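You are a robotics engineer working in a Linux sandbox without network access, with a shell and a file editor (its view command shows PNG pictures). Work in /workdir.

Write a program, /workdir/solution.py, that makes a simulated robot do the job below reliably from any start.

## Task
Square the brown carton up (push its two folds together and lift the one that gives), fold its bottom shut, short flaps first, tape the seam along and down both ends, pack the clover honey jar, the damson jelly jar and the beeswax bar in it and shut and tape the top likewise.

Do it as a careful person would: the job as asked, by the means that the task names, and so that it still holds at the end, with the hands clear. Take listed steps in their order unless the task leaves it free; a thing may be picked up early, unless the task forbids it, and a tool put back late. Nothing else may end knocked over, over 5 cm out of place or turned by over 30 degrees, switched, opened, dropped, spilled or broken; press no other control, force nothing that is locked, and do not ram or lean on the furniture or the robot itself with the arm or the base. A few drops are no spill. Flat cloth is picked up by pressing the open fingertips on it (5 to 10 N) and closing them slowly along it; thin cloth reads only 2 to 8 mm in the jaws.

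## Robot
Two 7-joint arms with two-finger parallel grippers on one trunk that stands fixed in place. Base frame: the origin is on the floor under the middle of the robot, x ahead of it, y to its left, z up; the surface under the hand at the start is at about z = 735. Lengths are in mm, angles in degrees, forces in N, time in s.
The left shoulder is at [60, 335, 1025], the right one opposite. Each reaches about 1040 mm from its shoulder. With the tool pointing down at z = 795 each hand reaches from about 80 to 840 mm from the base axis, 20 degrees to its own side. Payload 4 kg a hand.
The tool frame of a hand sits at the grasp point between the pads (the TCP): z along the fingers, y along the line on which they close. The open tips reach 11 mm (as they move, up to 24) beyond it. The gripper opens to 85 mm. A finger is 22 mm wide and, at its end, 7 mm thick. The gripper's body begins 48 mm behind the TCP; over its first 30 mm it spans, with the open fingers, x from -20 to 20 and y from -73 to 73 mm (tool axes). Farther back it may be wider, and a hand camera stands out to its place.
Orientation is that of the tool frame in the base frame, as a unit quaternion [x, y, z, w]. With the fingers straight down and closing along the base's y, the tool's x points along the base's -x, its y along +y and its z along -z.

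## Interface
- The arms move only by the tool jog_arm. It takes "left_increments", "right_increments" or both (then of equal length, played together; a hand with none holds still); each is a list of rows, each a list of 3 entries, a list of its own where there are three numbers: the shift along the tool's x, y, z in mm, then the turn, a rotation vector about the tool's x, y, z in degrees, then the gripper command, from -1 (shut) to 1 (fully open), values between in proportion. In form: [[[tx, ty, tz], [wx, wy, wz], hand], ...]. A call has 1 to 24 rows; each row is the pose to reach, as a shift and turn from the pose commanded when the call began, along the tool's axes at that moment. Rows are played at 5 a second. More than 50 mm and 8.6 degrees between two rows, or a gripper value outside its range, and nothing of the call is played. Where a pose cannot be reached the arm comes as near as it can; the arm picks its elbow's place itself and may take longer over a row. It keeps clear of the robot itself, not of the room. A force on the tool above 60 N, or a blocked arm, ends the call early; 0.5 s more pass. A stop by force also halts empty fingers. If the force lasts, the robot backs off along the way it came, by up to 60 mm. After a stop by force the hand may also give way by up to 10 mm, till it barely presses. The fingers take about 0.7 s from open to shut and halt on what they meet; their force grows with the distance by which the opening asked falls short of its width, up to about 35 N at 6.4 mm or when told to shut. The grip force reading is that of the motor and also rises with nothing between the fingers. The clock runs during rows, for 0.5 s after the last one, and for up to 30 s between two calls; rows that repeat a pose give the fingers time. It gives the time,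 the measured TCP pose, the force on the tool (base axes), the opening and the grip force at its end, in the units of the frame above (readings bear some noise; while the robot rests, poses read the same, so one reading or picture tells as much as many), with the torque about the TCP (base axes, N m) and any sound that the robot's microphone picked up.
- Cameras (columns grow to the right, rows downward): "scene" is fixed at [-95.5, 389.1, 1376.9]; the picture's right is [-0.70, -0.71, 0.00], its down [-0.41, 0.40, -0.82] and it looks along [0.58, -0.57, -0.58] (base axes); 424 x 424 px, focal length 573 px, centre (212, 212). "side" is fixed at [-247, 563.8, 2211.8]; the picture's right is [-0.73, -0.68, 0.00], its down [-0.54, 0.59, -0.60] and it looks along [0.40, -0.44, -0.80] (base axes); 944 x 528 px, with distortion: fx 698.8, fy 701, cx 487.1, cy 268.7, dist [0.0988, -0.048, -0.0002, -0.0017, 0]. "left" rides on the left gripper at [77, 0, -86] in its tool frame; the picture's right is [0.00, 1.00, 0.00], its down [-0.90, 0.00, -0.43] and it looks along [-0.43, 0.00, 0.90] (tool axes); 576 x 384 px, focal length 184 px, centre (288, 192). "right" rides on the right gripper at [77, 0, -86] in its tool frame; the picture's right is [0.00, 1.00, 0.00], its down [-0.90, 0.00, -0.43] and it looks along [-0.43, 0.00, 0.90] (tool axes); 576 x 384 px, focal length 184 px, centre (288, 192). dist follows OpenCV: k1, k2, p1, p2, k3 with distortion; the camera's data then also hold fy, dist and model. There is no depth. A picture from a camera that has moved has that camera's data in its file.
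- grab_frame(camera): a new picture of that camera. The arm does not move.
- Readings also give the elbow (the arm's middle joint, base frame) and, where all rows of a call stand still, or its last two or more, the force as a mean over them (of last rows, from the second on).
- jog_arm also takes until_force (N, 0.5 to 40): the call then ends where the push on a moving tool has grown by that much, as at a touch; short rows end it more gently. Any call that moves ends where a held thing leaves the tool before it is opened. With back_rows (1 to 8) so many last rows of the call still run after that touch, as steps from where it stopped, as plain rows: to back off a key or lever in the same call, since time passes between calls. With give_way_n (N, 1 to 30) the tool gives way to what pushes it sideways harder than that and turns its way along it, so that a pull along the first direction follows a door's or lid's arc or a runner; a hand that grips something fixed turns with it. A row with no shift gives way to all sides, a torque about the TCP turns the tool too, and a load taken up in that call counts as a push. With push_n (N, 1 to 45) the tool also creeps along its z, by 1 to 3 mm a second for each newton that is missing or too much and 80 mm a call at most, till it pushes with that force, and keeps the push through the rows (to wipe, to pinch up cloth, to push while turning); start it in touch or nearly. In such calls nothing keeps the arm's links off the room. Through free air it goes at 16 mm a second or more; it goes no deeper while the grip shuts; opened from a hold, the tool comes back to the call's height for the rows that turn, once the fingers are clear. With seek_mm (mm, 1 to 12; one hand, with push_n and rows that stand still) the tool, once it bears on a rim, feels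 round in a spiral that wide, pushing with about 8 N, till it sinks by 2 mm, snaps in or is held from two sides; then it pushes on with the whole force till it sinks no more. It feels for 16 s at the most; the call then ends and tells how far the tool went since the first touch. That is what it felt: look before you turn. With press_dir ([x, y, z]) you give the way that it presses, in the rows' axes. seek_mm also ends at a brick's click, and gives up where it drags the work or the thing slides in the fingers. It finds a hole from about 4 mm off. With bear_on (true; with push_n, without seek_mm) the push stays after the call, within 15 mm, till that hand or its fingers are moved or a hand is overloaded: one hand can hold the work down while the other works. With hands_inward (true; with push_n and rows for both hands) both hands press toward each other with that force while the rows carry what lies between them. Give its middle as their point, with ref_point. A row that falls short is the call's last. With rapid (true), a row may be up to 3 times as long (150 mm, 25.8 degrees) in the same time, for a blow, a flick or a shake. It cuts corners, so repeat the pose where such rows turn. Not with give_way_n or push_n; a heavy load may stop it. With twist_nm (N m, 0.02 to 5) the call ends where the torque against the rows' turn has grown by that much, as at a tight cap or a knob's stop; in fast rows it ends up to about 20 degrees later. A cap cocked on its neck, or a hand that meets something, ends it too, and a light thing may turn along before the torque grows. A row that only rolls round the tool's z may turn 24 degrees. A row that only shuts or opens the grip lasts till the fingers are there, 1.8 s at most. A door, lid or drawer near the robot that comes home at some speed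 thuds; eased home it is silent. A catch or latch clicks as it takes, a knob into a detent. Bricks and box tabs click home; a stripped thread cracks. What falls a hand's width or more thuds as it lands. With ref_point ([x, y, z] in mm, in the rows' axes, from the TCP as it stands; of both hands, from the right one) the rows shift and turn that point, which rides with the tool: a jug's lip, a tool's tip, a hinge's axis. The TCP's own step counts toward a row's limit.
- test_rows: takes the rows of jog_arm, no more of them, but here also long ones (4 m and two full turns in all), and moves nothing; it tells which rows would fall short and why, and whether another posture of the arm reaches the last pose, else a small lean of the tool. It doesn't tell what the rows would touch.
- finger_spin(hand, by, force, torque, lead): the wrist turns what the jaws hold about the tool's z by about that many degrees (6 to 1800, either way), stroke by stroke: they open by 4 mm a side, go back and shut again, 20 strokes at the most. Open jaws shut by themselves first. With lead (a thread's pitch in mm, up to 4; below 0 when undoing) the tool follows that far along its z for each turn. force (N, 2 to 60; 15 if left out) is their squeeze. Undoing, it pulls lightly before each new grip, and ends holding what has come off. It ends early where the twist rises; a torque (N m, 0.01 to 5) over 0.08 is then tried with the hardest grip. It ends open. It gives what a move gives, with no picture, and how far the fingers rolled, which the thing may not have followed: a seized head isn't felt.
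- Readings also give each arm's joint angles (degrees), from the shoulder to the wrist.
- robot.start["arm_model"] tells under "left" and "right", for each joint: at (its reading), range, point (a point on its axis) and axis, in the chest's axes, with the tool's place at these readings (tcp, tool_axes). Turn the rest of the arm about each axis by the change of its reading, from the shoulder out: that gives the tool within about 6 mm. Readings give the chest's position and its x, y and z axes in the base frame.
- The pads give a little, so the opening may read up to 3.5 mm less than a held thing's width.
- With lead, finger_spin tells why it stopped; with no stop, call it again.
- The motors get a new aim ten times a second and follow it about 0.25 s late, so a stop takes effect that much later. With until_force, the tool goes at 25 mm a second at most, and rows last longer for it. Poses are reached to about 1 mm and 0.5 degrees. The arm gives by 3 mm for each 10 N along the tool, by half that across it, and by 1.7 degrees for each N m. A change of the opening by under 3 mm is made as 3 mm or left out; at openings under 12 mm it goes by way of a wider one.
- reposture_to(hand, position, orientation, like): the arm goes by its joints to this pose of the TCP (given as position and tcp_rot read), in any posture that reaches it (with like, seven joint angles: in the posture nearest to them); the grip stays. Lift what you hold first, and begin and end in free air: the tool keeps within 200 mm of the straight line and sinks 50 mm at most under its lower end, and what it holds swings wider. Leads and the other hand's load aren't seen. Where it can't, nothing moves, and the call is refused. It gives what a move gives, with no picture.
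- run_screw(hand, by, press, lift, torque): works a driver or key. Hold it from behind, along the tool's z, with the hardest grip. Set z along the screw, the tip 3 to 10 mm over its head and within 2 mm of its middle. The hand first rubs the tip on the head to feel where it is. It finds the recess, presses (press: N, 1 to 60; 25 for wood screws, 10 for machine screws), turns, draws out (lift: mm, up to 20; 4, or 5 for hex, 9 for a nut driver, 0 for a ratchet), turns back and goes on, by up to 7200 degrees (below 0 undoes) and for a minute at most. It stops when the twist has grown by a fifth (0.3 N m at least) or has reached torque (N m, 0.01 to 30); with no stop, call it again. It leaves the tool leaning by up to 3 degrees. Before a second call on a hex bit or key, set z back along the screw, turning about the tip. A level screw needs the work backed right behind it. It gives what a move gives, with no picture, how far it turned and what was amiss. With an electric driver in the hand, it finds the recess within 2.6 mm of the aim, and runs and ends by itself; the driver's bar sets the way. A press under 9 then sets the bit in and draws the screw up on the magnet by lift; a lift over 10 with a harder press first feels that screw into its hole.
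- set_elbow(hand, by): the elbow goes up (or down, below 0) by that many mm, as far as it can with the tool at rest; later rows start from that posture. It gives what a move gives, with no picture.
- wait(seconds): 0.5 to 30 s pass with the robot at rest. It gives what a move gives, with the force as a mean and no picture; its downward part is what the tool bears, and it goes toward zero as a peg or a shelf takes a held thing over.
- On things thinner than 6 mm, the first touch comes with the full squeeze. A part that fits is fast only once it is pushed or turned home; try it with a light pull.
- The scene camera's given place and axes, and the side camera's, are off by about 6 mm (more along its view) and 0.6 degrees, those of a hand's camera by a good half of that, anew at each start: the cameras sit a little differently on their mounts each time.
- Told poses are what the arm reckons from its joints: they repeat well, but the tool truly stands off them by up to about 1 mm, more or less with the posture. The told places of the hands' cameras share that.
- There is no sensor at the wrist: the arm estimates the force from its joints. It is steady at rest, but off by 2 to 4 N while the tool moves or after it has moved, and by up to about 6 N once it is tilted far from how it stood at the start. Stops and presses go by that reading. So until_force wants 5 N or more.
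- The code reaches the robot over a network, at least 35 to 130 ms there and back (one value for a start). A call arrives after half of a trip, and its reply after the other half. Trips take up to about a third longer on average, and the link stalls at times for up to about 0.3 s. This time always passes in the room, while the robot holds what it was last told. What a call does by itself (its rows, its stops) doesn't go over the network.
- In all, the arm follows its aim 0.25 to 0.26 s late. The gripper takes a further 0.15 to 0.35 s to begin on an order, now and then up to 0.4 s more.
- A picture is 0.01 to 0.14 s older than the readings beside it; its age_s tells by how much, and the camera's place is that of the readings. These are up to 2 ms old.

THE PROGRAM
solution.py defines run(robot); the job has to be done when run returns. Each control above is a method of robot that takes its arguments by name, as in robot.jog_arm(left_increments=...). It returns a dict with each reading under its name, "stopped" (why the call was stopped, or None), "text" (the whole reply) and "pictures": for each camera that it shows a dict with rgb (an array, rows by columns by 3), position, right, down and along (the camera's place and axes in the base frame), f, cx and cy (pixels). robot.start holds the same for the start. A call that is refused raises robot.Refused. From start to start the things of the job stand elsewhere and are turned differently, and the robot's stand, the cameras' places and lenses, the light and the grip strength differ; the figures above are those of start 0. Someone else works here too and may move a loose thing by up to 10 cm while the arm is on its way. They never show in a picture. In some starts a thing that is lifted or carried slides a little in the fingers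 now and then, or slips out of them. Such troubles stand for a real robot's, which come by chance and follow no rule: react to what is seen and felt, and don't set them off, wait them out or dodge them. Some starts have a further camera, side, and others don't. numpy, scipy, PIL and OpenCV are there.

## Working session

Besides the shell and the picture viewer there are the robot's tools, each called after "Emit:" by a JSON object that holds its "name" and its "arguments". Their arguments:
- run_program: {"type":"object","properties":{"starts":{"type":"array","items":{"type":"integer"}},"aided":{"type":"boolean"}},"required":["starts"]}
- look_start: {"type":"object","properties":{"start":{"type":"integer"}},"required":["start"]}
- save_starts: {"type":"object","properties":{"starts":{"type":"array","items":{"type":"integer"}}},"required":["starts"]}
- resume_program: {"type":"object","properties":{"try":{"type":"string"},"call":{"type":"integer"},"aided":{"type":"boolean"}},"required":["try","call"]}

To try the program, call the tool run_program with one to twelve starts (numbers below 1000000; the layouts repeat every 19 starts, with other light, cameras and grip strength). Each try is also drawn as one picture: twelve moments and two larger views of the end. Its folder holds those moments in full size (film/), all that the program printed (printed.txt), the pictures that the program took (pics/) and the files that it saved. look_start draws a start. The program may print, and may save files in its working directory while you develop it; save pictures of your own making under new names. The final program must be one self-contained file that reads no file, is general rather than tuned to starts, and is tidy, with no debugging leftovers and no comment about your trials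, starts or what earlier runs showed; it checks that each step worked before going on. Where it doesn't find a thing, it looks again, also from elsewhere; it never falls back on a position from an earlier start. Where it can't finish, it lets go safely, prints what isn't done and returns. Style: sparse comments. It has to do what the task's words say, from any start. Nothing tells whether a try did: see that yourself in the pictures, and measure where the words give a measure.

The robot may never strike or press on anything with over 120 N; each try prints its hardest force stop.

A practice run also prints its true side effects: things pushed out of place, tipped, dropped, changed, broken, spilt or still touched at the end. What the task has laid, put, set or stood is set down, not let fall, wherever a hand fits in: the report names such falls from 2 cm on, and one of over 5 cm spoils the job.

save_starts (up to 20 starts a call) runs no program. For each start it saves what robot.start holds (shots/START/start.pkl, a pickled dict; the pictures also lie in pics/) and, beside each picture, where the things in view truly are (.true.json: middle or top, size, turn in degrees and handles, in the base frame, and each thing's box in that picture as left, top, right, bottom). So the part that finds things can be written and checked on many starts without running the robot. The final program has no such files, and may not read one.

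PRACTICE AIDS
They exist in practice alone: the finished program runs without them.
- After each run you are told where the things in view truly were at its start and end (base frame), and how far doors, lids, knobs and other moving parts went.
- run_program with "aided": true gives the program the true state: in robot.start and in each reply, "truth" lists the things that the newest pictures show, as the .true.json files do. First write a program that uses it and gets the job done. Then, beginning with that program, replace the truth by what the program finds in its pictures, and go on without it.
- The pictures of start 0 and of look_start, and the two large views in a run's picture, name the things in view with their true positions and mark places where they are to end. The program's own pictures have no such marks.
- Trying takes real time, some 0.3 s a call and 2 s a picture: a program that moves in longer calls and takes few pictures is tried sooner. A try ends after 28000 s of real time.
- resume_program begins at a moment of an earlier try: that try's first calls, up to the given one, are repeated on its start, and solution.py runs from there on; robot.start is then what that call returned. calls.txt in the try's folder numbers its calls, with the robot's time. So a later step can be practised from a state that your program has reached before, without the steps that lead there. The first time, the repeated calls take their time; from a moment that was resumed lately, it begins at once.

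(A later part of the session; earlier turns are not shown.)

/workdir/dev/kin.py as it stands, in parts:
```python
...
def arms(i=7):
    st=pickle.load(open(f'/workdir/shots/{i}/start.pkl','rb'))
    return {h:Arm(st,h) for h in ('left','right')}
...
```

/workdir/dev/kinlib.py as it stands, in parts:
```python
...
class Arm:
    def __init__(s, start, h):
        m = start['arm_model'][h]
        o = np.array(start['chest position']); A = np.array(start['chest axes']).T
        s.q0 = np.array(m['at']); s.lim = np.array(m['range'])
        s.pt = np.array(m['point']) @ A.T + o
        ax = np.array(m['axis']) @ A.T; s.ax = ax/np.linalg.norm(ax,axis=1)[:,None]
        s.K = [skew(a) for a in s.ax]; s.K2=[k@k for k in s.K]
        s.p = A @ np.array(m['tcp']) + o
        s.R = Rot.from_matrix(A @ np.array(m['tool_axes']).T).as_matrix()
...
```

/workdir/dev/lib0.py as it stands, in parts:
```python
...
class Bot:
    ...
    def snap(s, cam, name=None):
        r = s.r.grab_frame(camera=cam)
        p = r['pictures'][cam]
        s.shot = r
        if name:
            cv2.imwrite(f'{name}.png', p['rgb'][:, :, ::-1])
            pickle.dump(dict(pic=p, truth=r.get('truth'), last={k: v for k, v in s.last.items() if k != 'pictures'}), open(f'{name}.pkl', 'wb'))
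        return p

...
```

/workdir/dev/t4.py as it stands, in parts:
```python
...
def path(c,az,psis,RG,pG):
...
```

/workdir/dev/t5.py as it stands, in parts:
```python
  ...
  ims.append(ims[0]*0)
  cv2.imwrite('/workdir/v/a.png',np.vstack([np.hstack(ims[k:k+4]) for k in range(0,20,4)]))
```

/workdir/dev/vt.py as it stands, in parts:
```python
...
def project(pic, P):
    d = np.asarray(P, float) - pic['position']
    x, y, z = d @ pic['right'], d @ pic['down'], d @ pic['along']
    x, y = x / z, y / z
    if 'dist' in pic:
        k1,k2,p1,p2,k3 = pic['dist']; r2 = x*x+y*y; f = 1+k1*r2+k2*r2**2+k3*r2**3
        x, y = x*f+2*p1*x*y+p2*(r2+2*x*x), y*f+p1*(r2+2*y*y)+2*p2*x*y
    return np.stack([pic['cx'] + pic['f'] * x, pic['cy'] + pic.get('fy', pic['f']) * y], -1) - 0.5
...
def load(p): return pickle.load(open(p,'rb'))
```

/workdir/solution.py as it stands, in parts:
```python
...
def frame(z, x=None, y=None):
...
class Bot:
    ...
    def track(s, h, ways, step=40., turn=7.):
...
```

```bash
cd /workdir/dev; cat > t6.py <<'E'
from vt import *
ims=[]
for i in range(19):
    st=load(f'/workdir/shots/{i}/start.pkl'); P=st['pictures']
    xs=np.arange(900,100,-4.); ys=np.arange(550,-850,-4.)
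    G=np.stack(np.broadcast_arrays(xs[:,None],ys[None,:],740.),-1)
    out=np.zeros(G.shape[:2]+(3,),np.uint8); best=np.full(G.shape[:2],-1e9)
    for cam in ('left','right'):
        p=P[cam]; uv=project(p,G).astype(np.float32)
        im=cv2.remap(np.ascontiguousarray(p['rgb'][:,:,::-1]),uv[...,0],uv[...,1],cv2.INTER_LINEAR)
        ok=(uv[...,0]>0)&(uv[...,0]<575)&(uv[...,1]>0)&(uv[...,1]<383)&((G-p['position'])@p['along']>0)
        sc=-np.abs(G[...,1]-p['position'][1])-1000*(uv[...,1]>225+np.abs(uv[...,0]-288)*.3)
        m=ok&(sc>best); out[m]=im[m]; best[m]=sc[m]
    for x in range(200,900,100):
        for y in range(-800,600,100): cv2.circle(out,(int((550-y)/4),int((900-x)/4)),1 if (x==500 or y==0) else 0,(0,255,0),-1)
    cv2.putText(out,str(i),(3,18),0,.6,(0,255,255),2); ims.append(out)
    print(i,np.round(st['left_position']),np.round(st['right_position']),np.round(st['chest position']),np.round(st['arm_model']['left']['point'][1]))
ims.append(ims[0]*0)
cv2.imwrite('/workdir/v/a.png',np.vstack([np.hstack(ims[k:k+4]) for k in range(0,20,4)]))
E
python t6.py
```

```text
0 [ 441.  127. 1079.] [ 497. -220. 1055.] [  -0.   -0. 1025.] [ 60. 335.   0.]
1 [ 462.  353. 1072.] [ 454.  -71. 1075.] [  -0.    0. 1025.] [ 64. 334.   0.]
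2 [ 434.  150. 1055.] [ 465. -281. 1076.] [  -0.    0. 1025.] [ 59. 335.   0.]
3 [ 435.  149. 1053.] [ 475. -264. 1071.] [   0.    0. 1025.] [ 60. 335.   0.]
4 [ 449.   98. 1066.] [ 469. -276. 1039.] [   0.    0. 1025.] [ 61. 335.   0.]
5 [ 439.  138. 1080.] [ 500. -212. 1017.] [   0.    0. 1025.] [ 60. 335.   0.]
6 [ 473.  332. 1028.] [535. -95. 988.] [   0.    0. 1025.] [ 57. 334.   0.]
7 [ 425.  177. 1072.] [ 460. -290. 1045.] [   0.   -0. 1025.] [ 60. 335.   0.]
8 [ 431.  160. 1076.] [ 491. -233. 1039.] [  -0.    0. 1025.] [ 60. 335.   0.]
9 [ 376.   16. 1054.] [ 492. -389.  996.] [  -0.    0. 1025.] [ 64. 334.   0.]
10 [ 513.  182. 1011.] [ 492. -232. 1043.] [  -0.   -0. 1025.] [ 59. 335.   0.]
11 [ 533.  106. 1016.] [ 452. -302. 1074.] [   0.   -0. 1025.] [ 61. 335.   0.]
12 [ 485.  320. 1058.] [ 450.  -95. 1034.] [   0.   -0. 1025.] [ 57. 334.   0.]
13 [504. 203. 987.] [ 498. -218.  987.] [  -0.   -0. 1025.] [ 59. 335.   0.]
14 [ 442.  129. 1043.] [ 564. -395.  991.] [  -0.    0. 1025.] [ 61. 335.   0.]
15 [ 520.  159. 1017.] [ 471. -272. 1051.] [   0.    0. 1025.] [ 60. 335.   0.]
16 [ 452.   86. 1091.] [ 441. -318. 1077.] [  -0.    0. 1025.] [ 62. 335.   0.]
17 [ 504.  203. 1012.] [ 445. -116. 1045.] [  -0.   -0. 1025.] [ 59. 335.   0.]
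18 [480. 256. 997.] [ 438. -139. 1062.] [  -0.   -0. 1025.] [ 57. 334.   0.]
```

View /workdir/v/a.png

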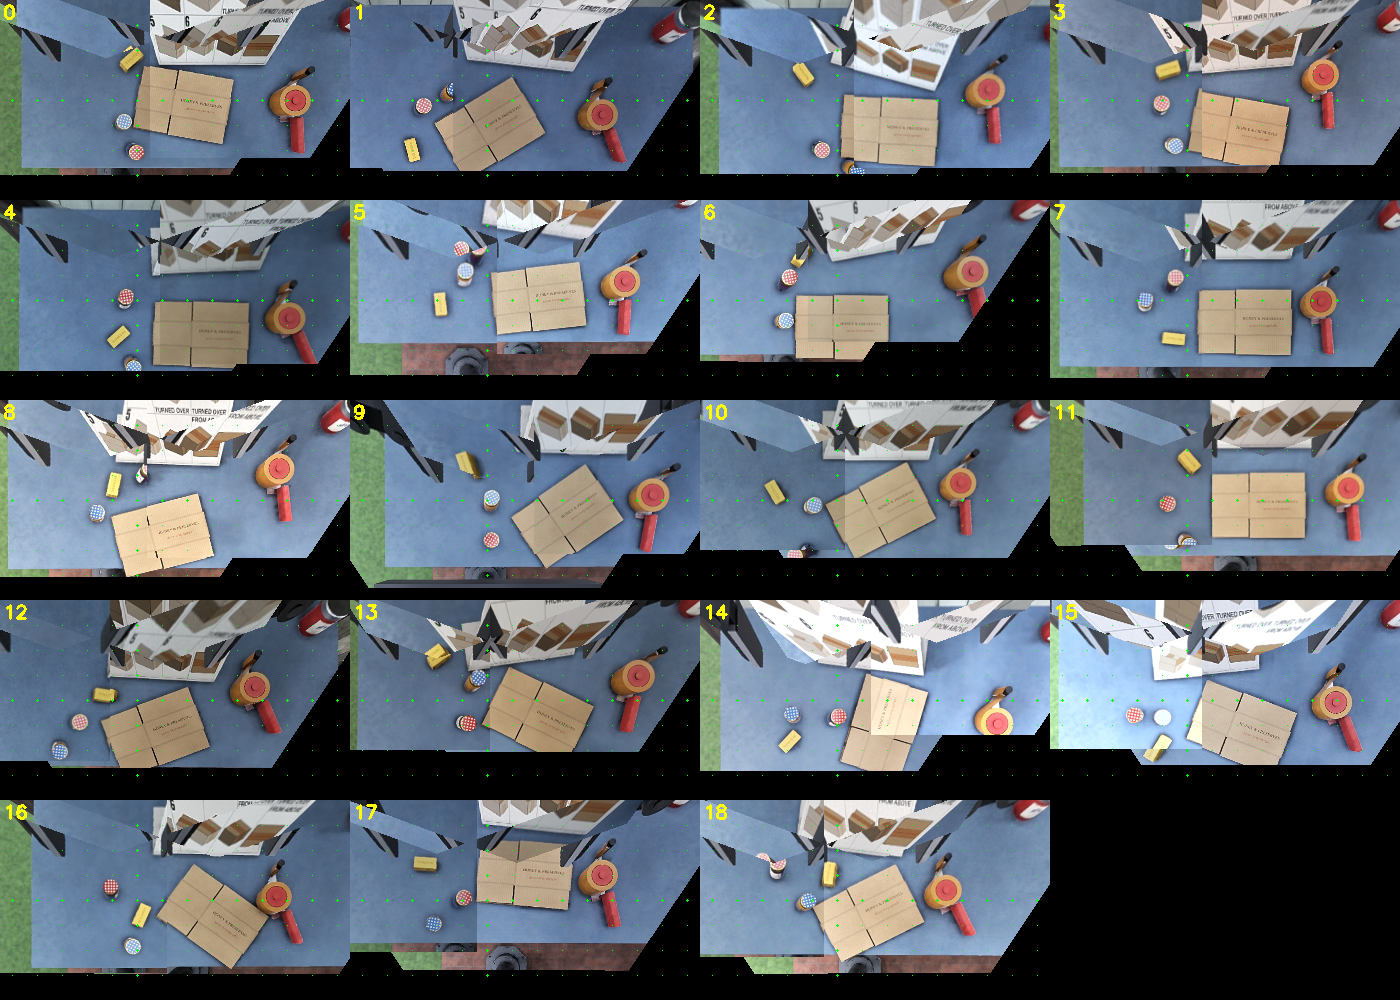

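```bash
cd /workdir/dev; cut -c1-150 ../runs/010*/printed.txt | head -30; python - <<'E'
from vt import *
st=load('/workdir/shots/0/start.pkl')
p=st['pictures']['side']; im=p['rgb'][:,:,::-1].copy()
im=cv2.resize(im,None,fx=1.5,fy=1.5)
for z in range(600,1700,100):
    u=(project(p,[0,0,z])*1.5).astype(int); cv2.circle(im,tuple(map(int,u)),3,(0,255,0),-1); cv2.putText(im,str(z),(int(u[0])+5,int(u[1])),0,.4,(0,255,255))
st=load('/workdir/shots/7/start.pkl')
p=st['pictures']['side']; im2=p['rgb'][:,:,::-1].copy()
im2=cv2.resize(im2,None,fx=1.5,fy=1.5)
for z in range(600,1700,100):
    u=(project(p,[0,0,z])*1.5).astype(int); cv2.circle(im2,tuple(map(int,u)),3,(0,255,0),-1); cv2.putText(im2,str(z),(int(u[0])+5,int(u[1])),0,.4,(0,255,255))
cv2.imwrite('/workdir/v/a.png',np.hstack([im[100:,650:1250],im2[:692,400:1100]]))
E
```

```text
[] t=44.9 
     l [ 407.8 -131.3  896.1] e [0.9 0.5 0.9] 0.4 F [-0.8  0.7  2.9] T [-0.13, -0.13, -0.03] gap 0.0 20.7 q [39, 47, -28, 70, 22, 69, 113]
  STATE  bw=146.1 bbf=0.0 btf=0.0 lw=33.9 rw=33.9 lbf=0.0 ltf=-0.0 fbf=0.0 rbf=-0.0 ftf=0.1 rtf=-0.0 | carton [410.0, -83.0, 737.0] yaw -90.0 tilt 0
[arc120] t=54.2 
     l [408.2  68.1 942.6] e [0.5 0.6 0.6] 0.4 F [-1.5  0.7  0.7] T [-0.1, -0.33, 0.04] gap 0.0 20.6 q [14, 27, -33, 97, 16, 61, 128]
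  STATE mx120 lw=33.9 lbf=0.0 ltf=-0.0 bw=146.1 rw=33.9 bbf=0.0 btf=0.0 rbf=-0.0 rtf=-0.0 fbf=0.0 ftf=0.1 | carton [410.0, -83.0, 737.0] yaw -90.0 til
[arc90] t=57.2 
     l [408.1  -7.  962.2] e [0.6 0.7 1.1] 0.4 F [-1.6  1.3  1.6] T [-0.25, -0.26, 0.15] gap 0.0 20.3 q [24, 31, -31, 85, 17, 68, 122]
  STATE  lw=33.9 lbf=0.0 ltf=-0.0 bw=146.1 rw=33.9 bbf=0.0 btf=0.0 fbf=0.0 rbf=-0.0 ftf=0.1 rtf=-0.0 | carton [410.0, -83.0, 737.0] yaw -90.0 tilt 0
  STATE rel120 lw=33.9 lbf=0.0 ltf=-0.0 bw=146.1 rw=33.9 bbf=0.0 btf=0.0 rbf=-0.0 rtf=-0.0 fbf=0.0 ftf=0.1 | carton [410.0, -83.0, 737.0] yaw -90.0 ti
  STATE  bw=153.1 bbf=0.0 rw=26.9 btf=0.0 rbf=-0.0 rtf=-0.0 lw=26.9 fbf=0.0 ftf=0.1 lbf=0.0 ltf=-0.0 | carton [410.0, -83.0, 737.0] yaw -90.0 tilt 0
[arc140] t=73.5 
     l [408.5  60.8 859.1] e [0.8 0.9 0.7] 0.5 F [-0.1  1.5  1. ] T [-0.22, -0.13, 0.11] gap 0.0 20.4 q [17, 34, -30, 103, 22, 48, 123]
  STATE mx140 lw=25.9 lbf=0.0 ltf=-0.0 fbf=0.0 ftf=0.1 bw=154.1 rw=25.9 bbf=0.0 btf=0.0 rbf=-0.0 rtf=-0.0 | carton [410.0, -83.0, 737.0] yaw -90.0 til
[arc90] t=78.6 
     l [408.5 -53.9 912.7] e [0.8 0.7 0.6] 0.4 F [-2.   2.3  1. ] T [-0.31, -0.23, 0.11] gap 0.0 19.8 q [30, 39, -31, 82, 21, 64, 116]
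  STATE  lw=25.9 lbf=0.0 ltf=-0.0 bw=154.1 fbf=0.0 ftf=0.1 bbf=0.0 btf=0.0 rw=25.9 rbf=-0.0 rtf=-0.0 | carton [410.0, -83.0, 737.0] yaw -90.0 tilt 0
  STATE rel140 lw=25.9 lbf=0.0 ltf=-0.0 bw=154.1 fbf=0.0 ftf=0.1 bbf=0.0 btf=0.0 rw=25.9 rbf=-0.0 rtf=-0.0 | carton [410.0, -83.0, 737.0] yaw -90.0 ti
  STATE  bw=160.4 rw=19.6 bbf=0.0 btf=0.0 rbf=-0.0 rtf=-0.0 lw=19.6 fbf=0.0 ftf=0.1 lbf=0.0 ltf=-0.0 | carton [410.0, -82.0, 737.0] yaw -90.0 tilt 0
[arc160] t=96.8 
     l [408.9  84.5 814.3] e [0.  0.2 0.6] 0.4 F [-1.   1.1  1.7] T [-0.26, -0.13, -0.03] gap 0.0 20.0 q [17, 37, -26, 108, 24, 40, 123]
  STATE mx160 lw=18.6 lbf=0.0 ltf=-0.0 fbf=0.0 ftf=0.1 bw=161.4 rw=18.6 bbf=0.0 btf=0.0 rbf=-0.0 rtf=-0.0 | carton [410.0, -82.0, 737.0] yaw -90.0 til
[arc90] t=102.0 
     l [407.6 -57.1 913.1] e [1.3 0.8 0.5] 0.4 F [-3.   2.6  2.3] T [-0.41, -0.42, 0.05] gap 0.0 19.9 q [30, 39, -30, 82, 20, 64, 116]
  STATE  lw=18.6 lbf=0.0 ltf=-0.0 fbf=0.0 ftf=0.1 bw=161.4 bbf=0.0 btf=0.0 rw=18.6 rbf=-0.0 rtf=-0.0 | carton [410.0, -82.0, 737.0] yaw -90.0 tilt 0
  STATE rel160 lw=18.6 lbf=0.0 ltf=-0.0 fbf=0.0 ftf=0.1 bw=161.4 bbf=0.0 btf=0.0 rw=18.6 rbf=-0.0 rtf=-0.0 | carton [410.0, -82.0, 737.0] yaw -90.0 ti
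  STATE  bw=167.5 rw=12.5 bbf=0.0 btf=0.0 rbf=-0.0 rtf=-0.0 fbf=0.0 ftf=0.1 lw=12.5 lbf=0.0 ltf=-0.0 | carton [410.0, -82.0, 737.0] yaw -90.0 tilt 0
```

View /workdir/v/a.png

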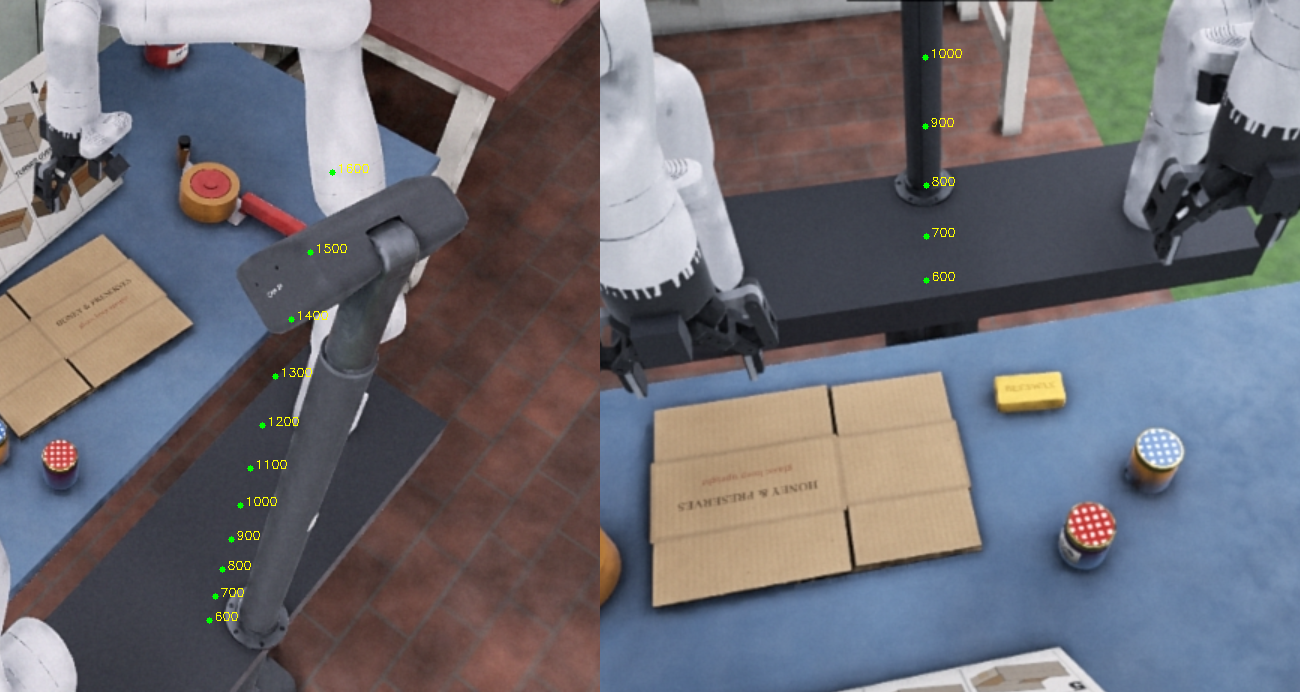

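```bash
cd /workdir/dev
cat > core.py <<'E'
import math

import cv2
import numpy as np
from scipy.optimize import least_squares, minimize
from scipy.spatial.transform import Rotation

X, Y, Z = np.eye(3)
LEFT, RIGHT = 'left', 'right'
HANDS = (LEFT, RIGHT)
SIDE = {LEFT: 1, RIGHT: -1}
DOWN = np.diag([-1., 1., -1.])
TABLE = 735.


class Trouble(Exception):
    """A step did not go as it should."""


def sin(deg):
    return math.sin(math.radians(deg))


def cos(deg):
    return math.cos(math.radians(deg))


def norm(v):
    return float(np.linalg.norm(v))


def unit(v):
    return np.asarray(v, float) / norm(v)


def wrap(deg, period=360.):
    return (deg + period / 2) % period - period / 2


def heading(deg):
    return np.array([cos(deg), sin(deg), 0.])


def bearing(v):
    return math.degrees(math.atan2(v[1], v[0]))


def rot(axis, deg):
    return Rotation.from_rotvec(unit(axis) * math.radians(deg)).as_matrix()


def angle_between(Ra, Rb):
    return math.degrees(Rotation.from_matrix(Ra.T @ Rb).magnitude())


def tool(turn, lean=0., toward=0.):
    """Fingers down, turned about the vertical, with the wrist leaning toward a bearing."""
    return rot(np.cross(Z, heading(toward)), lean) @ rot(Z, turn) @ DOWN


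def swing_and_turn(R, side):
    """Splits an orientation into lean and turn, the turn taken within the wrist's range."""
    axis = np.cross(-Z, R[:, 2])
    swing = axis / max(norm(axis), 1e-9) * math.atan2(norm(axis), -R[2, 2])
    x = Rotation.from_rotvec(-swing).apply(R[:, 0])
    return swing, side * (wrap(side * bearing(-x) - 120) + 120)


def tip_length(gap):
    return 24.3 - 54 * (1 - math.sqrt(1 - ((gap / 2 - 5) / 57.15) ** 2))


class Pose:
    """A hand's place, orientation and opening; None keeps what was."""

    def __init__(self, p=None, R=None, gap=None):
        self.p = None if p is None else np.array(p, float)
        self.R, self.gap = R, gap

    def after(self, last):
        return Pose(*(b if a is None else a for a, b in zip((self.p, self.R, self.gap), (last.p, last.R, last.gap))))

    def shifted(self, by):
        return Pose(self.p + by, self.R, self.gap)


def tip_at(point, R, gap=0.):
    return Pose(point - R[:, 2] * tip_length(gap), R, gap)


class Frame:
    """A place and yaw on the table: x points away from the robot, y to its left, z is the height."""

    def __init__(self, x, y, yaw):
        self.x, self.y, self.yaw = float(x), float(y), float(yaw)
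        self.R = rot(Z, yaw)
        self.origin = np.array([x, y, 0.])

    def __call__(self, x, y, z=0.):
        return self.origin + self.R @ (x, y, z)

    def local(self, p):
        return (np.asarray(p) - self.origin[:np.shape(p)[-1]]) @ self.R[:np.shape(p)[-1], :np.shape(p)[-1]]

    def tool(self, turn, lean=0., toward=0.):
        return tool(turn + self.yaw, lean, toward + self.yaw)

    def toward(self, other, k):
        return Frame(self.x + (other.x - self.x) * k, self.y + (other.y - self.y) * k,
                     self.yaw + (other.yaw - self.yaw) * k)


class Arms:
    """Moves the hands to poses in the base frame and keeps the last readings."""

    def __init__(self, robot):
        self.robot = robot
        self.reading = robot.start
        self.sounds = []
        self.aim = {h: Pose(self.position(h), self.orientation(h), min(85., self.gap(h))) for h in HANDS}

    def position(self, h):
        return np.array(self.reading[h + '_position'], float)

    def orientation(self, h):
        return Rotation.from_quat(self.reading[h + '_tcp_rot']).as_matrix()

    def force(self, h):
        return np.array(self.reading[h + '_force'], float)

    def torque(self, h):
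        return np.array(self.reading[h + '_torque'], float)

    def gap(self, h):
        return self.reading[h + '_finger_gap']

    def lag(self, h):
        """How far the hand is held off its aim."""
        return self.position(h) - self.aim[h].p

    def settle(self, h):
        self.aim[h] = Pose(self.position(h), self.orientation(h), self.aim[h].gap)

    def note(self, reply):
        self.reading = reply
        for line in reply['text'].split('\n'):
            if line.startswith('heard:'):
                self.sounds += [word.strip() for word in line[6:].split(',')]

    def wait(self, seconds):
        self.note(self.robot.wait(seconds=seconds))

    def row(self, h, pose):
        aim = self.aim[h]
        turn = np.degrees(Rotation.from_matrix(aim.R.T @ pose.R).as_rotvec())
        return [(aim.R.T @ (pose.p - aim.p)).tolist(), turn.tolist(), pose.gap / 42.5 - 1]

    def play(self, tracks, **options):
        """Plays equally long lists of poses; returns why it ended early, or None."""
        count = len(next(iter(tracks.values())))
        size = math.ceil(count / math.ceil(count / 24))
        for i in range(0, count, size):
            part = {h: track[i:i + size] for h, track in tracks.items()}
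            rows = {h + '_increments': [self.row(h, pose) for pose in part[h]] for h in part}
            self.note(self.robot.jog_arm(**rows, **options))
            self.aim.update({h: part[h][-1] for h in part})
            if self.reading['stopped']:
                for h in HANDS:
                    self.settle(h)
                return self.reading['stopped']
            for h in part:
                off = norm(self.lag(h)) + 3 * angle_between(self.aim[h].R, self.orientation(h))
                if h + ' hand out of reach' in self.reading['text'] and off > 8:
                    self.settle(h)
                    return f'the {h} hand is out of reach'
        return None

    def tracks(self, ways, step, turn):
        """Rows through the given poses, the hands keeping time with each other."""
        last = {h: self.aim[h] for h in ways}
        tracks = {h: [] for h in ways}
        for i in range(max(map(len, ways.values()))):
            goal = {h: way[min(i, len(way) - 1)].after(last[h]) for h, way in ways.items()}
            ends, count = {}, 1
            for h in ways:
                (s0, t0), (s1, t1) = ends[h] = [swing_and_turn(q.R, SIDE[h]) for q in (last[h], goal[h])]
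                if angle_between(last[h].R, goal[h].R) < 45:
                    t1 = t0 + wrap(t1 - t0)
                    ends[h][1] = s1, t1
                sweep = math.degrees(norm(s1 - s0)) + abs(t1 - t0)
                count = max(count, math.ceil(norm(goal[h].p - last[h].p) / step), math.ceil(sweep / turn))
            for h in ways:
                (s0, t0), (s1, t1) = ends[h]
                for k in np.arange(1, count + 1) / count:
                    R = Rotation.from_rotvec(s0 + (s1 - s0) * k).as_matrix() @ tool(t0 + (t1 - t0) * k)
                    tracks[h].append(Pose(last[h].p + (goal[h].p - last[h].p) * k, R, goal[h].gap))
            last = goal
        return tracks

    def attempt(self, ways, step=35., turn=8., **options):
        return self.play(self.tracks(ways, step, turn), **options)

    def move(self, ways, **options):
        stopped = self.attempt(ways, **options)
        if stopped:
            raise Trouble(stopped)

    def go(self, h, *way, **options):
        self.move({h: way}, **options)

    def both(self, pose, *args, **options):
        """Both hands go through pose(hand, *a) for each a."""
        self.move({h: [pose(h, *a) for a in args] for h in HANDS}, **options)

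    def shift(self, h, by, **options):
        self.go(h, self.aim[h].shifted(by), **options)

    def touch(self, h, by, force=6.):
        """Moves on until the hand meets something; tells whether it did."""
        return bool(self.attempt({h: [self.aim[h].shifted(by)]}, step=3., until_force=force))

    def grip(self, gaps):
        self.move({h: [Pose(gap=gap)] * 6 for h, gap in gaps.items()})
E
cat > job.py <<'E'


# The carton, measured from the middle of its walls.
HALF_LENGTH, HALF_WIDTH, CARD = 110., 75., 3.5
SHORT_HINGE, LONG_HINGE, SHORT_FLAP, LONG_FLAP = 47., 50.5, 76., 77.
END = HALF_LENGTH + CARD
LID = LONG_HINGE + CARD / 2
ON_FLAPS, ON_SIDE, UPRIGHT = TABLE + 126.5, TABLE + HALF_WIDTH + CARD, TABLE + 52.5
WORK_YAW = 25.

# The tape gun: x from handle to roller, y toward the roll, z off its side plate.
ROLLER, ROLLER_RADIUS = np.array([141., -50., 0.]), 13.
GUN_GRIP, GUN_LEAN = np.array([-44., -16., 0.]), 45.


class Job:
    def __init__(self, robot):
        self.arms = Arms(robot)

    def lift_hands(self, height):
        arms = self.arms
        ways = {h: [arms.aim[h].shifted(Z * (height - arms.aim[h].p[2]))] for h in HANDS if arms.aim[h].p[2] < height}
        if ways:
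            arms.move(ways)

    def drag_flat(self, path):
        """Slides the flat carton along a list of frames under two fingertips."""
        arms = self.arms
        spots = {LEFT: 45., RIGHT: -195.}

        def on(h, frame, z):
            return tip_at(frame(0, spots[h], z), tool(SIDE[h] * 90, 10, SIDE[h] * 90))
        arms.both(on, (path[0], TABLE + 110), (path[0], TABLE + 20))
        arms.both(on, (path[0], TABLE + 5), step=3)
        self.dbg('pressed')
        arms.both(on, *[(frame, TABLE + 5) for frame in path], step=12, turn=4)
        arms.both(on, (path[-1], TABLE + 30), step=8)

    def open_tube(self, flat):
        """Pushes the two folds together and swings the right one up until the walls stand square."""
        arms = self.arms
        fold = {LEFT: HALF_LENGTH, RIGHT: -HALF_LENGTH - 2 * HALF_WIDTH}

        def finger(h, y, z, lean=10):
            return tip_at(flat(0, y, z), flat.tool(0, lean, 90 * SIDE[h]))

        def tip(h):
            return flat.local(arms.position(h) + arms.orientation(h)[:, 2] * tip_length(0))
        arms.both(lambda h, z: finger(h, fold[h] + SIDE[h] * 17, z), (TABLE + 60,), (TABLE + 8,))
        level = {}
        for h, above in ((LEFT, .3), (RIGHT, 7.)):
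            if not arms.touch(h, -Z * 14, 5):
                raise Trouble('the table was not felt')
            level[h] = tip(h)[2] + above
        arms.both(lambda h: finger(h, fold[h] + SIDE[h] * 17, level[h]), ())
        arms.go(LEFT, finger(LEFT, fold[LEFT] + 7, level[LEFT]), step=4)
        if not arms.touch(RIGHT, flat.R @ Y * 35, 8):
            raise Trouble('the folds were not felt')
        y = {h: tip(h)[1] for h in HANDS}
        self.dbg(f'folds {y} {level}')

        def stage(h, angle, squeeze, lean):
            if h == LEFT:
                return finger(h, y[h] - squeeze * .8, level[h] + (lean - 10) * .06, lean)
            return finger(h, y[h] + squeeze + 2 * HALF_WIDTH * (cos(2) - cos(angle)),
                          level[h] + 2 * HALF_WIDTH * (sin(angle) - sin(2)))
        arms.both(stage, (2, 9, 10), step=1)
        self.dbg('squeezed')
        arms.both(stage, (8, 9, 10), step=1)
        self.dbg('lifted')
        keys = np.array([(8, 9, 10), (20, 5, 10), (40, 3, 25), (65, 3, 42), (86, 3, 42)], float)
        for a, b in zip(keys, keys[1:]):
            arms.both(stage, *np.linspace(a, b, 9)[1:])
            self.dbg(f'arc {b[0]}')
        return Frame(*flat(0, tip(LEFT)[1] - 7 - END)[:2], flat.yaw)

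    @staticmethod
    def clasp(h, frame, height, roll=0., squeeze=0., gap=85., along=0.):
        """A hand's fingertips on an end wall, with the carton rolled about its long axis."""
        side = SIDE[h]
        R = rot(Y, -45) @ tool(side * 90, 55, side * 90)
        point = rot(Y, roll) @ (along, side * (END + 11 * abs(R[1, 0]) - squeeze), 0)
        return tip_at(frame(*point) + Z * height, frame.R @ rot(Y, roll) @ R, gap)

    def clasp_tube(self, tube):
        arms = self.arms
        high = {LEFT: -25., RIGHT: 40.}
        arms.both(lambda h: self.clasp(h, tube, ON_SIDE + high[h], gap=0), (), step=8, turn=4)
        self.dbg('slid', True)
        arms.both(lambda h, k: self.clasp(h, tube, ON_SIDE + 12 * k + high[h] * (1 - k), gap=85 * k),
                  *[(k,) for k in np.linspace(0, 1, 9)[1:]])
        self.dbg('opened', True)
        arms.both(self.clasp, (tube, ON_SIDE), step=3)
        self.dbg('down', True)

    def roll_over(self, start, low, goal, high, along=0.):
        """Turns the clasped carton a quarter about its long axis, near side up, and sets it down."""
        arms = self.arms
        arms.both(self.clasp, (start, low, 0, 7, 85, along), step=1.5)
        self.dbg('squeeze', True)
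        peak = TABLE + 165
        way = []
        for k in np.linspace(0, 1, 21):
            base = low + (high - low) * k + 12
            way.append((start.toward(goal, k), base + (peak - base) * sin(180 * k) ** .6, 90 * k, 7, 85, along))
        arms.both(self.clasp, *way, step=12)
        self.dbg('rolled', True)
        arms.both(self.clasp, (goal, high, 90, 5, 85, along), (goal, high - 8, 90, 2, 85, along), step=2)
        self.dbg('set', True)
        arms.both(self.clasp, (goal, high - 8, 90, -35, 85, along), step=4)
        self.dbg('free', True)
E
cat > dbg.py <<'E'


import pickle
np.set_printoptions(precision=1, suppress=True, linewidth=200)


def truth(reply):
    return {x['name']: x for x in reply.get('truth') or []}


def snap(self, cam, name=None):
    r = self.arms.robot.grab_frame(camera=cam)
    p = r['pictures'][cam]
    if name:
        cv2.imwrite(f'{name}.png', p['rgb'][:, :, ::-1])
        pickle.dump(dict(pic=p, truth=r.get('truth'), last={k: v for k, v in self.arms.reading.items() if k != 'pictures'}), open(f'{name}.pkl', 'wb'))
    return truth(r)


def dbg(self, tag, picture=False, hands=HANDS):
    a = self.arms
    self.count = getattr(self, 'count', 0) + 1
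    print(f"[{tag}] t={a.reading['clock']}", a.sounds[getattr(self, 'told', 0):] or '')
    self.told = len(a.sounds)
    for h in hands:
        print('  ', h[0], a.position(h), 'lag', a.lag(h), 'F', a.force(h), 'T', a.torque(h), a.gap(h), np.round(a.reading[h + '_joint angles']).astype(int).tolist())
    if picture:
        T = snap(self, picture if isinstance(picture, str) else 'scene', f'd{self.count:02d}_' + tag.split()[0])
        out = [''.join(w[0] for w in k.split()[2:]) + f"={t['now']}" for k, t in sorted(T.items()) if 'now' in t and not k.endswith(('back wall', 'right wall'))]
        out += [f"| {k.split()[-1] if k != 'brown carton' else 'F'} {t['centre']} {t.get('yaw', '')} {t.get('tilt', '')}" for k, t in T.items() if k in ('brown carton', 'brown carton left wall', 'brown carton right wall')]
        print('   ST', *out)
        return T


_note = Arms.note
def note(self, reply):
    _note(self, reply)
    extra = [l[:170] for l in reply['text'].split('\n') if l and not l.startswith(('clock', 'left_', 'right_', 'chest', 'left joints', 'right joints', 'heard', 'stops so far', 'stopped in row'))]
    if extra: print('   NOTE', extra)
Arms.note = note
Job.dbg, Job.snap = dbg, snap


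def box_from_truth(T):
    l, r = (np.array(T[f'brown carton {k} wall']['centre']) for k in ('left', 'right'))
    return Frame(*(l + r)[:2] / 2, wrap(bearing(l - r) - 90, 180)), T['brown carton left wall']['now']
E
cat > r1.py <<'E'


def run(robot):
    j = Job(robot); a = j.arms
    T = truth(robot.start); c = T['brown carton']
    flat = Frame(*c['centre'][:2], c['yaw'] + 90)
    goal = Frame(460, -135, 0)
    j.drag_flat([flat.toward(goal, k) for k in np.linspace(0, 1, 6)])
    a.both(lambda h: a.aim[h].shifted(Z * 60), ())
    c = j.dbg('dragged', True)['brown carton']
    flat = Frame(*c['centre'][:2], c['yaw'] + 90)
    tube = j.open_tube(flat)
    j.dbg(f'tube {tube.x} {tube.y}', True)
    j.clasp_tube(tube)
    j.roll_over(tube, ON_SIDE, Frame(460, -200, 15), ON_FLAPS)
E
cat > mk.sh <<'E'
#!/bin/bash
cd /workdir/dev; cat "$@" > /workdir/solution.py; python -m py_compile /workdir/solution.py
E
./mk.sh core.py job.py dbg.py r1.py
```

```text
(no output)
```

Emit:
{"name": "run_program", "arguments": {"starts": [7], "aided": true}}

```text
start 7: the program crashed; ended at 21 s after 12 calls; force stops 0; side effects: none; picture: runs/023_start7/film.png
truly, at the start (base frame, mm): brown carton middle [412.0, -151.0, 737.0], turned -90.0 degrees; clover honey jar middle [482.0, 173.0, 768.0], turned -95.0 degrees; brown carton inside top [367.0, -151.0, 813.0], turned -90.0 degrees; damson jelly jar middle [558.0, 68.0, 768.0], turned 1.0 degrees; beeswax bar middle [346.0, 61.0, 747.0], turned 84.0 degrees; brown carton back top flap middle [500.0, -302.0, 746.0], turned to 0.0 degrees (shut 90.0, open 0.0); brown carton back wall middle [411.0, -301.0, 746.0], turned to 178.0 degrees (shut 90.0, open 0.0); brown carton back bottom flap middle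 [322.0, -300.0, 746.0], turned to 0.0 degrees (shut 90.0, open 0.0); brown carton front top flap middle [501.0, -152.0, 737.0], turned to 0.0 degrees (shut 90.0, open 0.0); brown carton left top flap middle [497.0, -117.0, 743.0], turned to 0.0 degrees (shut 90.0, open 0.0); brown carton left wall middle [412.0, -116.0, 743.0], turned to 2.0 degrees (shut 90.0, open 0.0); red tape gun middle [444.0, -513.0, 764.0], turned 5.0 degrees; brown carton front bottom flap middle [323.0, -150.0, 737.0], turned to 0.0 degrees (shut 90.0, open 0.0); brown carton left bottom flap middle [327.0, -115.0, 743.0], turned to 0.0 degrees (shut 90.0, open 0.0); carton leaflet middle [759.0, -200.0, 868.0], turned -90.0 degrees
truly, at the end (base frame, mm): brown carton middle [460.0, -136.0, 737.0], turned -90.0 degrees; clover honey jar middle [482.0, 173.0, 768.0], turned -95.0 degrees; brown carton inside top [415.0, -135.0, 813.0], turned -90.0 degrees; damson jelly jar middle [558.0, 68.0, 768.0], turned 1.0 degrees; beeswax bar middle [346.0, 61.0, 747.0], turned 84.0 degrees; brown carton left wall middle [460.0, -100.0, 743.0], turned to 2.0 degrees (shut 90.0, open 0.0); brown carton back wall middle [458.0, -285.0, 746.0], turned to 178.0 degrees (shut 90.0, open 0.0); brown carton right bottom flap middle [373.0, -320.0, 739.0], turned to -0.0 degrees (shut 90.0, open 0.0); brown carton left bottom flap middle [375.0, -100.0, 743.0], turned to 0.0 degrees (shut 90.0, open 0.0); brown carton left top flap middle [545.0, -101.0, 743.0], turned to 0.0 degrees (shut 90.0, open 0.0); brown carton back top flap middle [547.0, -286.0, 746.0], turned to 0.0 degrees (shut 90.0, open 0.0); red tape gun middle [445.0, -520.0, 764.0], turned 5.0 degrees; brown carton back bottom flap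 middle [369.0, -285.0, 746.0], turned to 0.0 degrees (shut 90.0, open 0.0); brown carton front bottom flap middle [371.0, -135.0, 737.0], turned to 0.0 degrees (shut 90.0, open 0.0); brown carton front top flap middle [548.0, -136.0, 737.0], turned to 0.0 degrees (shut 90.0, open 0.0); carton leaflet middle [759.0, -200.0, 868.0], turned -90.0 degrees
truly, parts that move: brown carton back top flap turns from 90 (shut) to 0 (open) degrees: 0 at the start, 0 to 0 on the way, 0 at the end; brown carton back wall turns from 90 (shut) to 0 (open) degrees: 178 at the start, 178 to 178 on the way, 178 at the end; brown carton back bottom flap turns from 90 (shut) to 0 (open) degrees: 0 at the start, 0 to 0 on the way, 0 at the end; brown carton front top flap turns from 90 (shut) to 0 (open) degrees: 0 at the start, 0 to 0 on the way, 0 at the end; brown carton left top flap turns from 90 (shut) to 0 (open) degrees: 0 at the start, 0 to 0 on the way, 0 at the end; brown carton left wall turns from 90 (shut) to 0 (open) degrees: 2 at the start, 2 to 2 on the way, 2 at the end; brown carton front bottom flap turns from 90 (shut) to 0 (open) degrees: 0 at the start, 0 to 0 on the way, 0 at the end; brown carton left bottom flap turns from 90 (shut) to 0 (open) degrees: 0 at the start, 0 to 0 on the way, 0 at the end
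[pressed] t=5.6 
   l [ 412.2 -102.5  769.8] lag [ 0.2 -0.7  6.1] F [-4.1  5.5 13.6] T [-0.1 -0.2  0.3] 0.0 [38, 48, -14, 91, 6, 34, 38]
   r [ 412.7 -350.7  771.5] lag [ 0.7 -0.5  7.8] F [-1.6 -2.3 18.2] T [-0.1  0.4  0.1] 0.0 [-40, 43, -40, 122, 37, 28, 64]
[dragged] t=9.9 
   l [459.9 -85.3 849.2] lag [-0.1  0.5  0.5] F [-0.8  0.6 -1.3] T [-0.1 -0.2  0.1] 0.0 [33, 44, -15, 83, 4, 48, 43]
   r [ 459.9 -334.7  849.6] lag [-0.1 -0.5  0.9] F [-0.2 -0.9 -0.6] T [ 0.2  0.1 -0.1] 0.0 [-42, 39, -51, 110, 28, 45, 68]
   ST bbf=0.0 btf=0.0 fbf=0.0 ftf=0.0 lbf=0.0 ltf=0.0 lw=2.0 | F [460.0, -136.0, 737.0] -90.0 0 | wall [460.0, -100.0, 743.0]  
Traceback (most recent call last):
  File "solution.py", line 392, in run
    tube = j.open_tube(flat)
  File "solution.py", line 281, in open_tube
    raise Trouble('the folds were not felt')
<run_path>.Trouble: the folds were not felt
```

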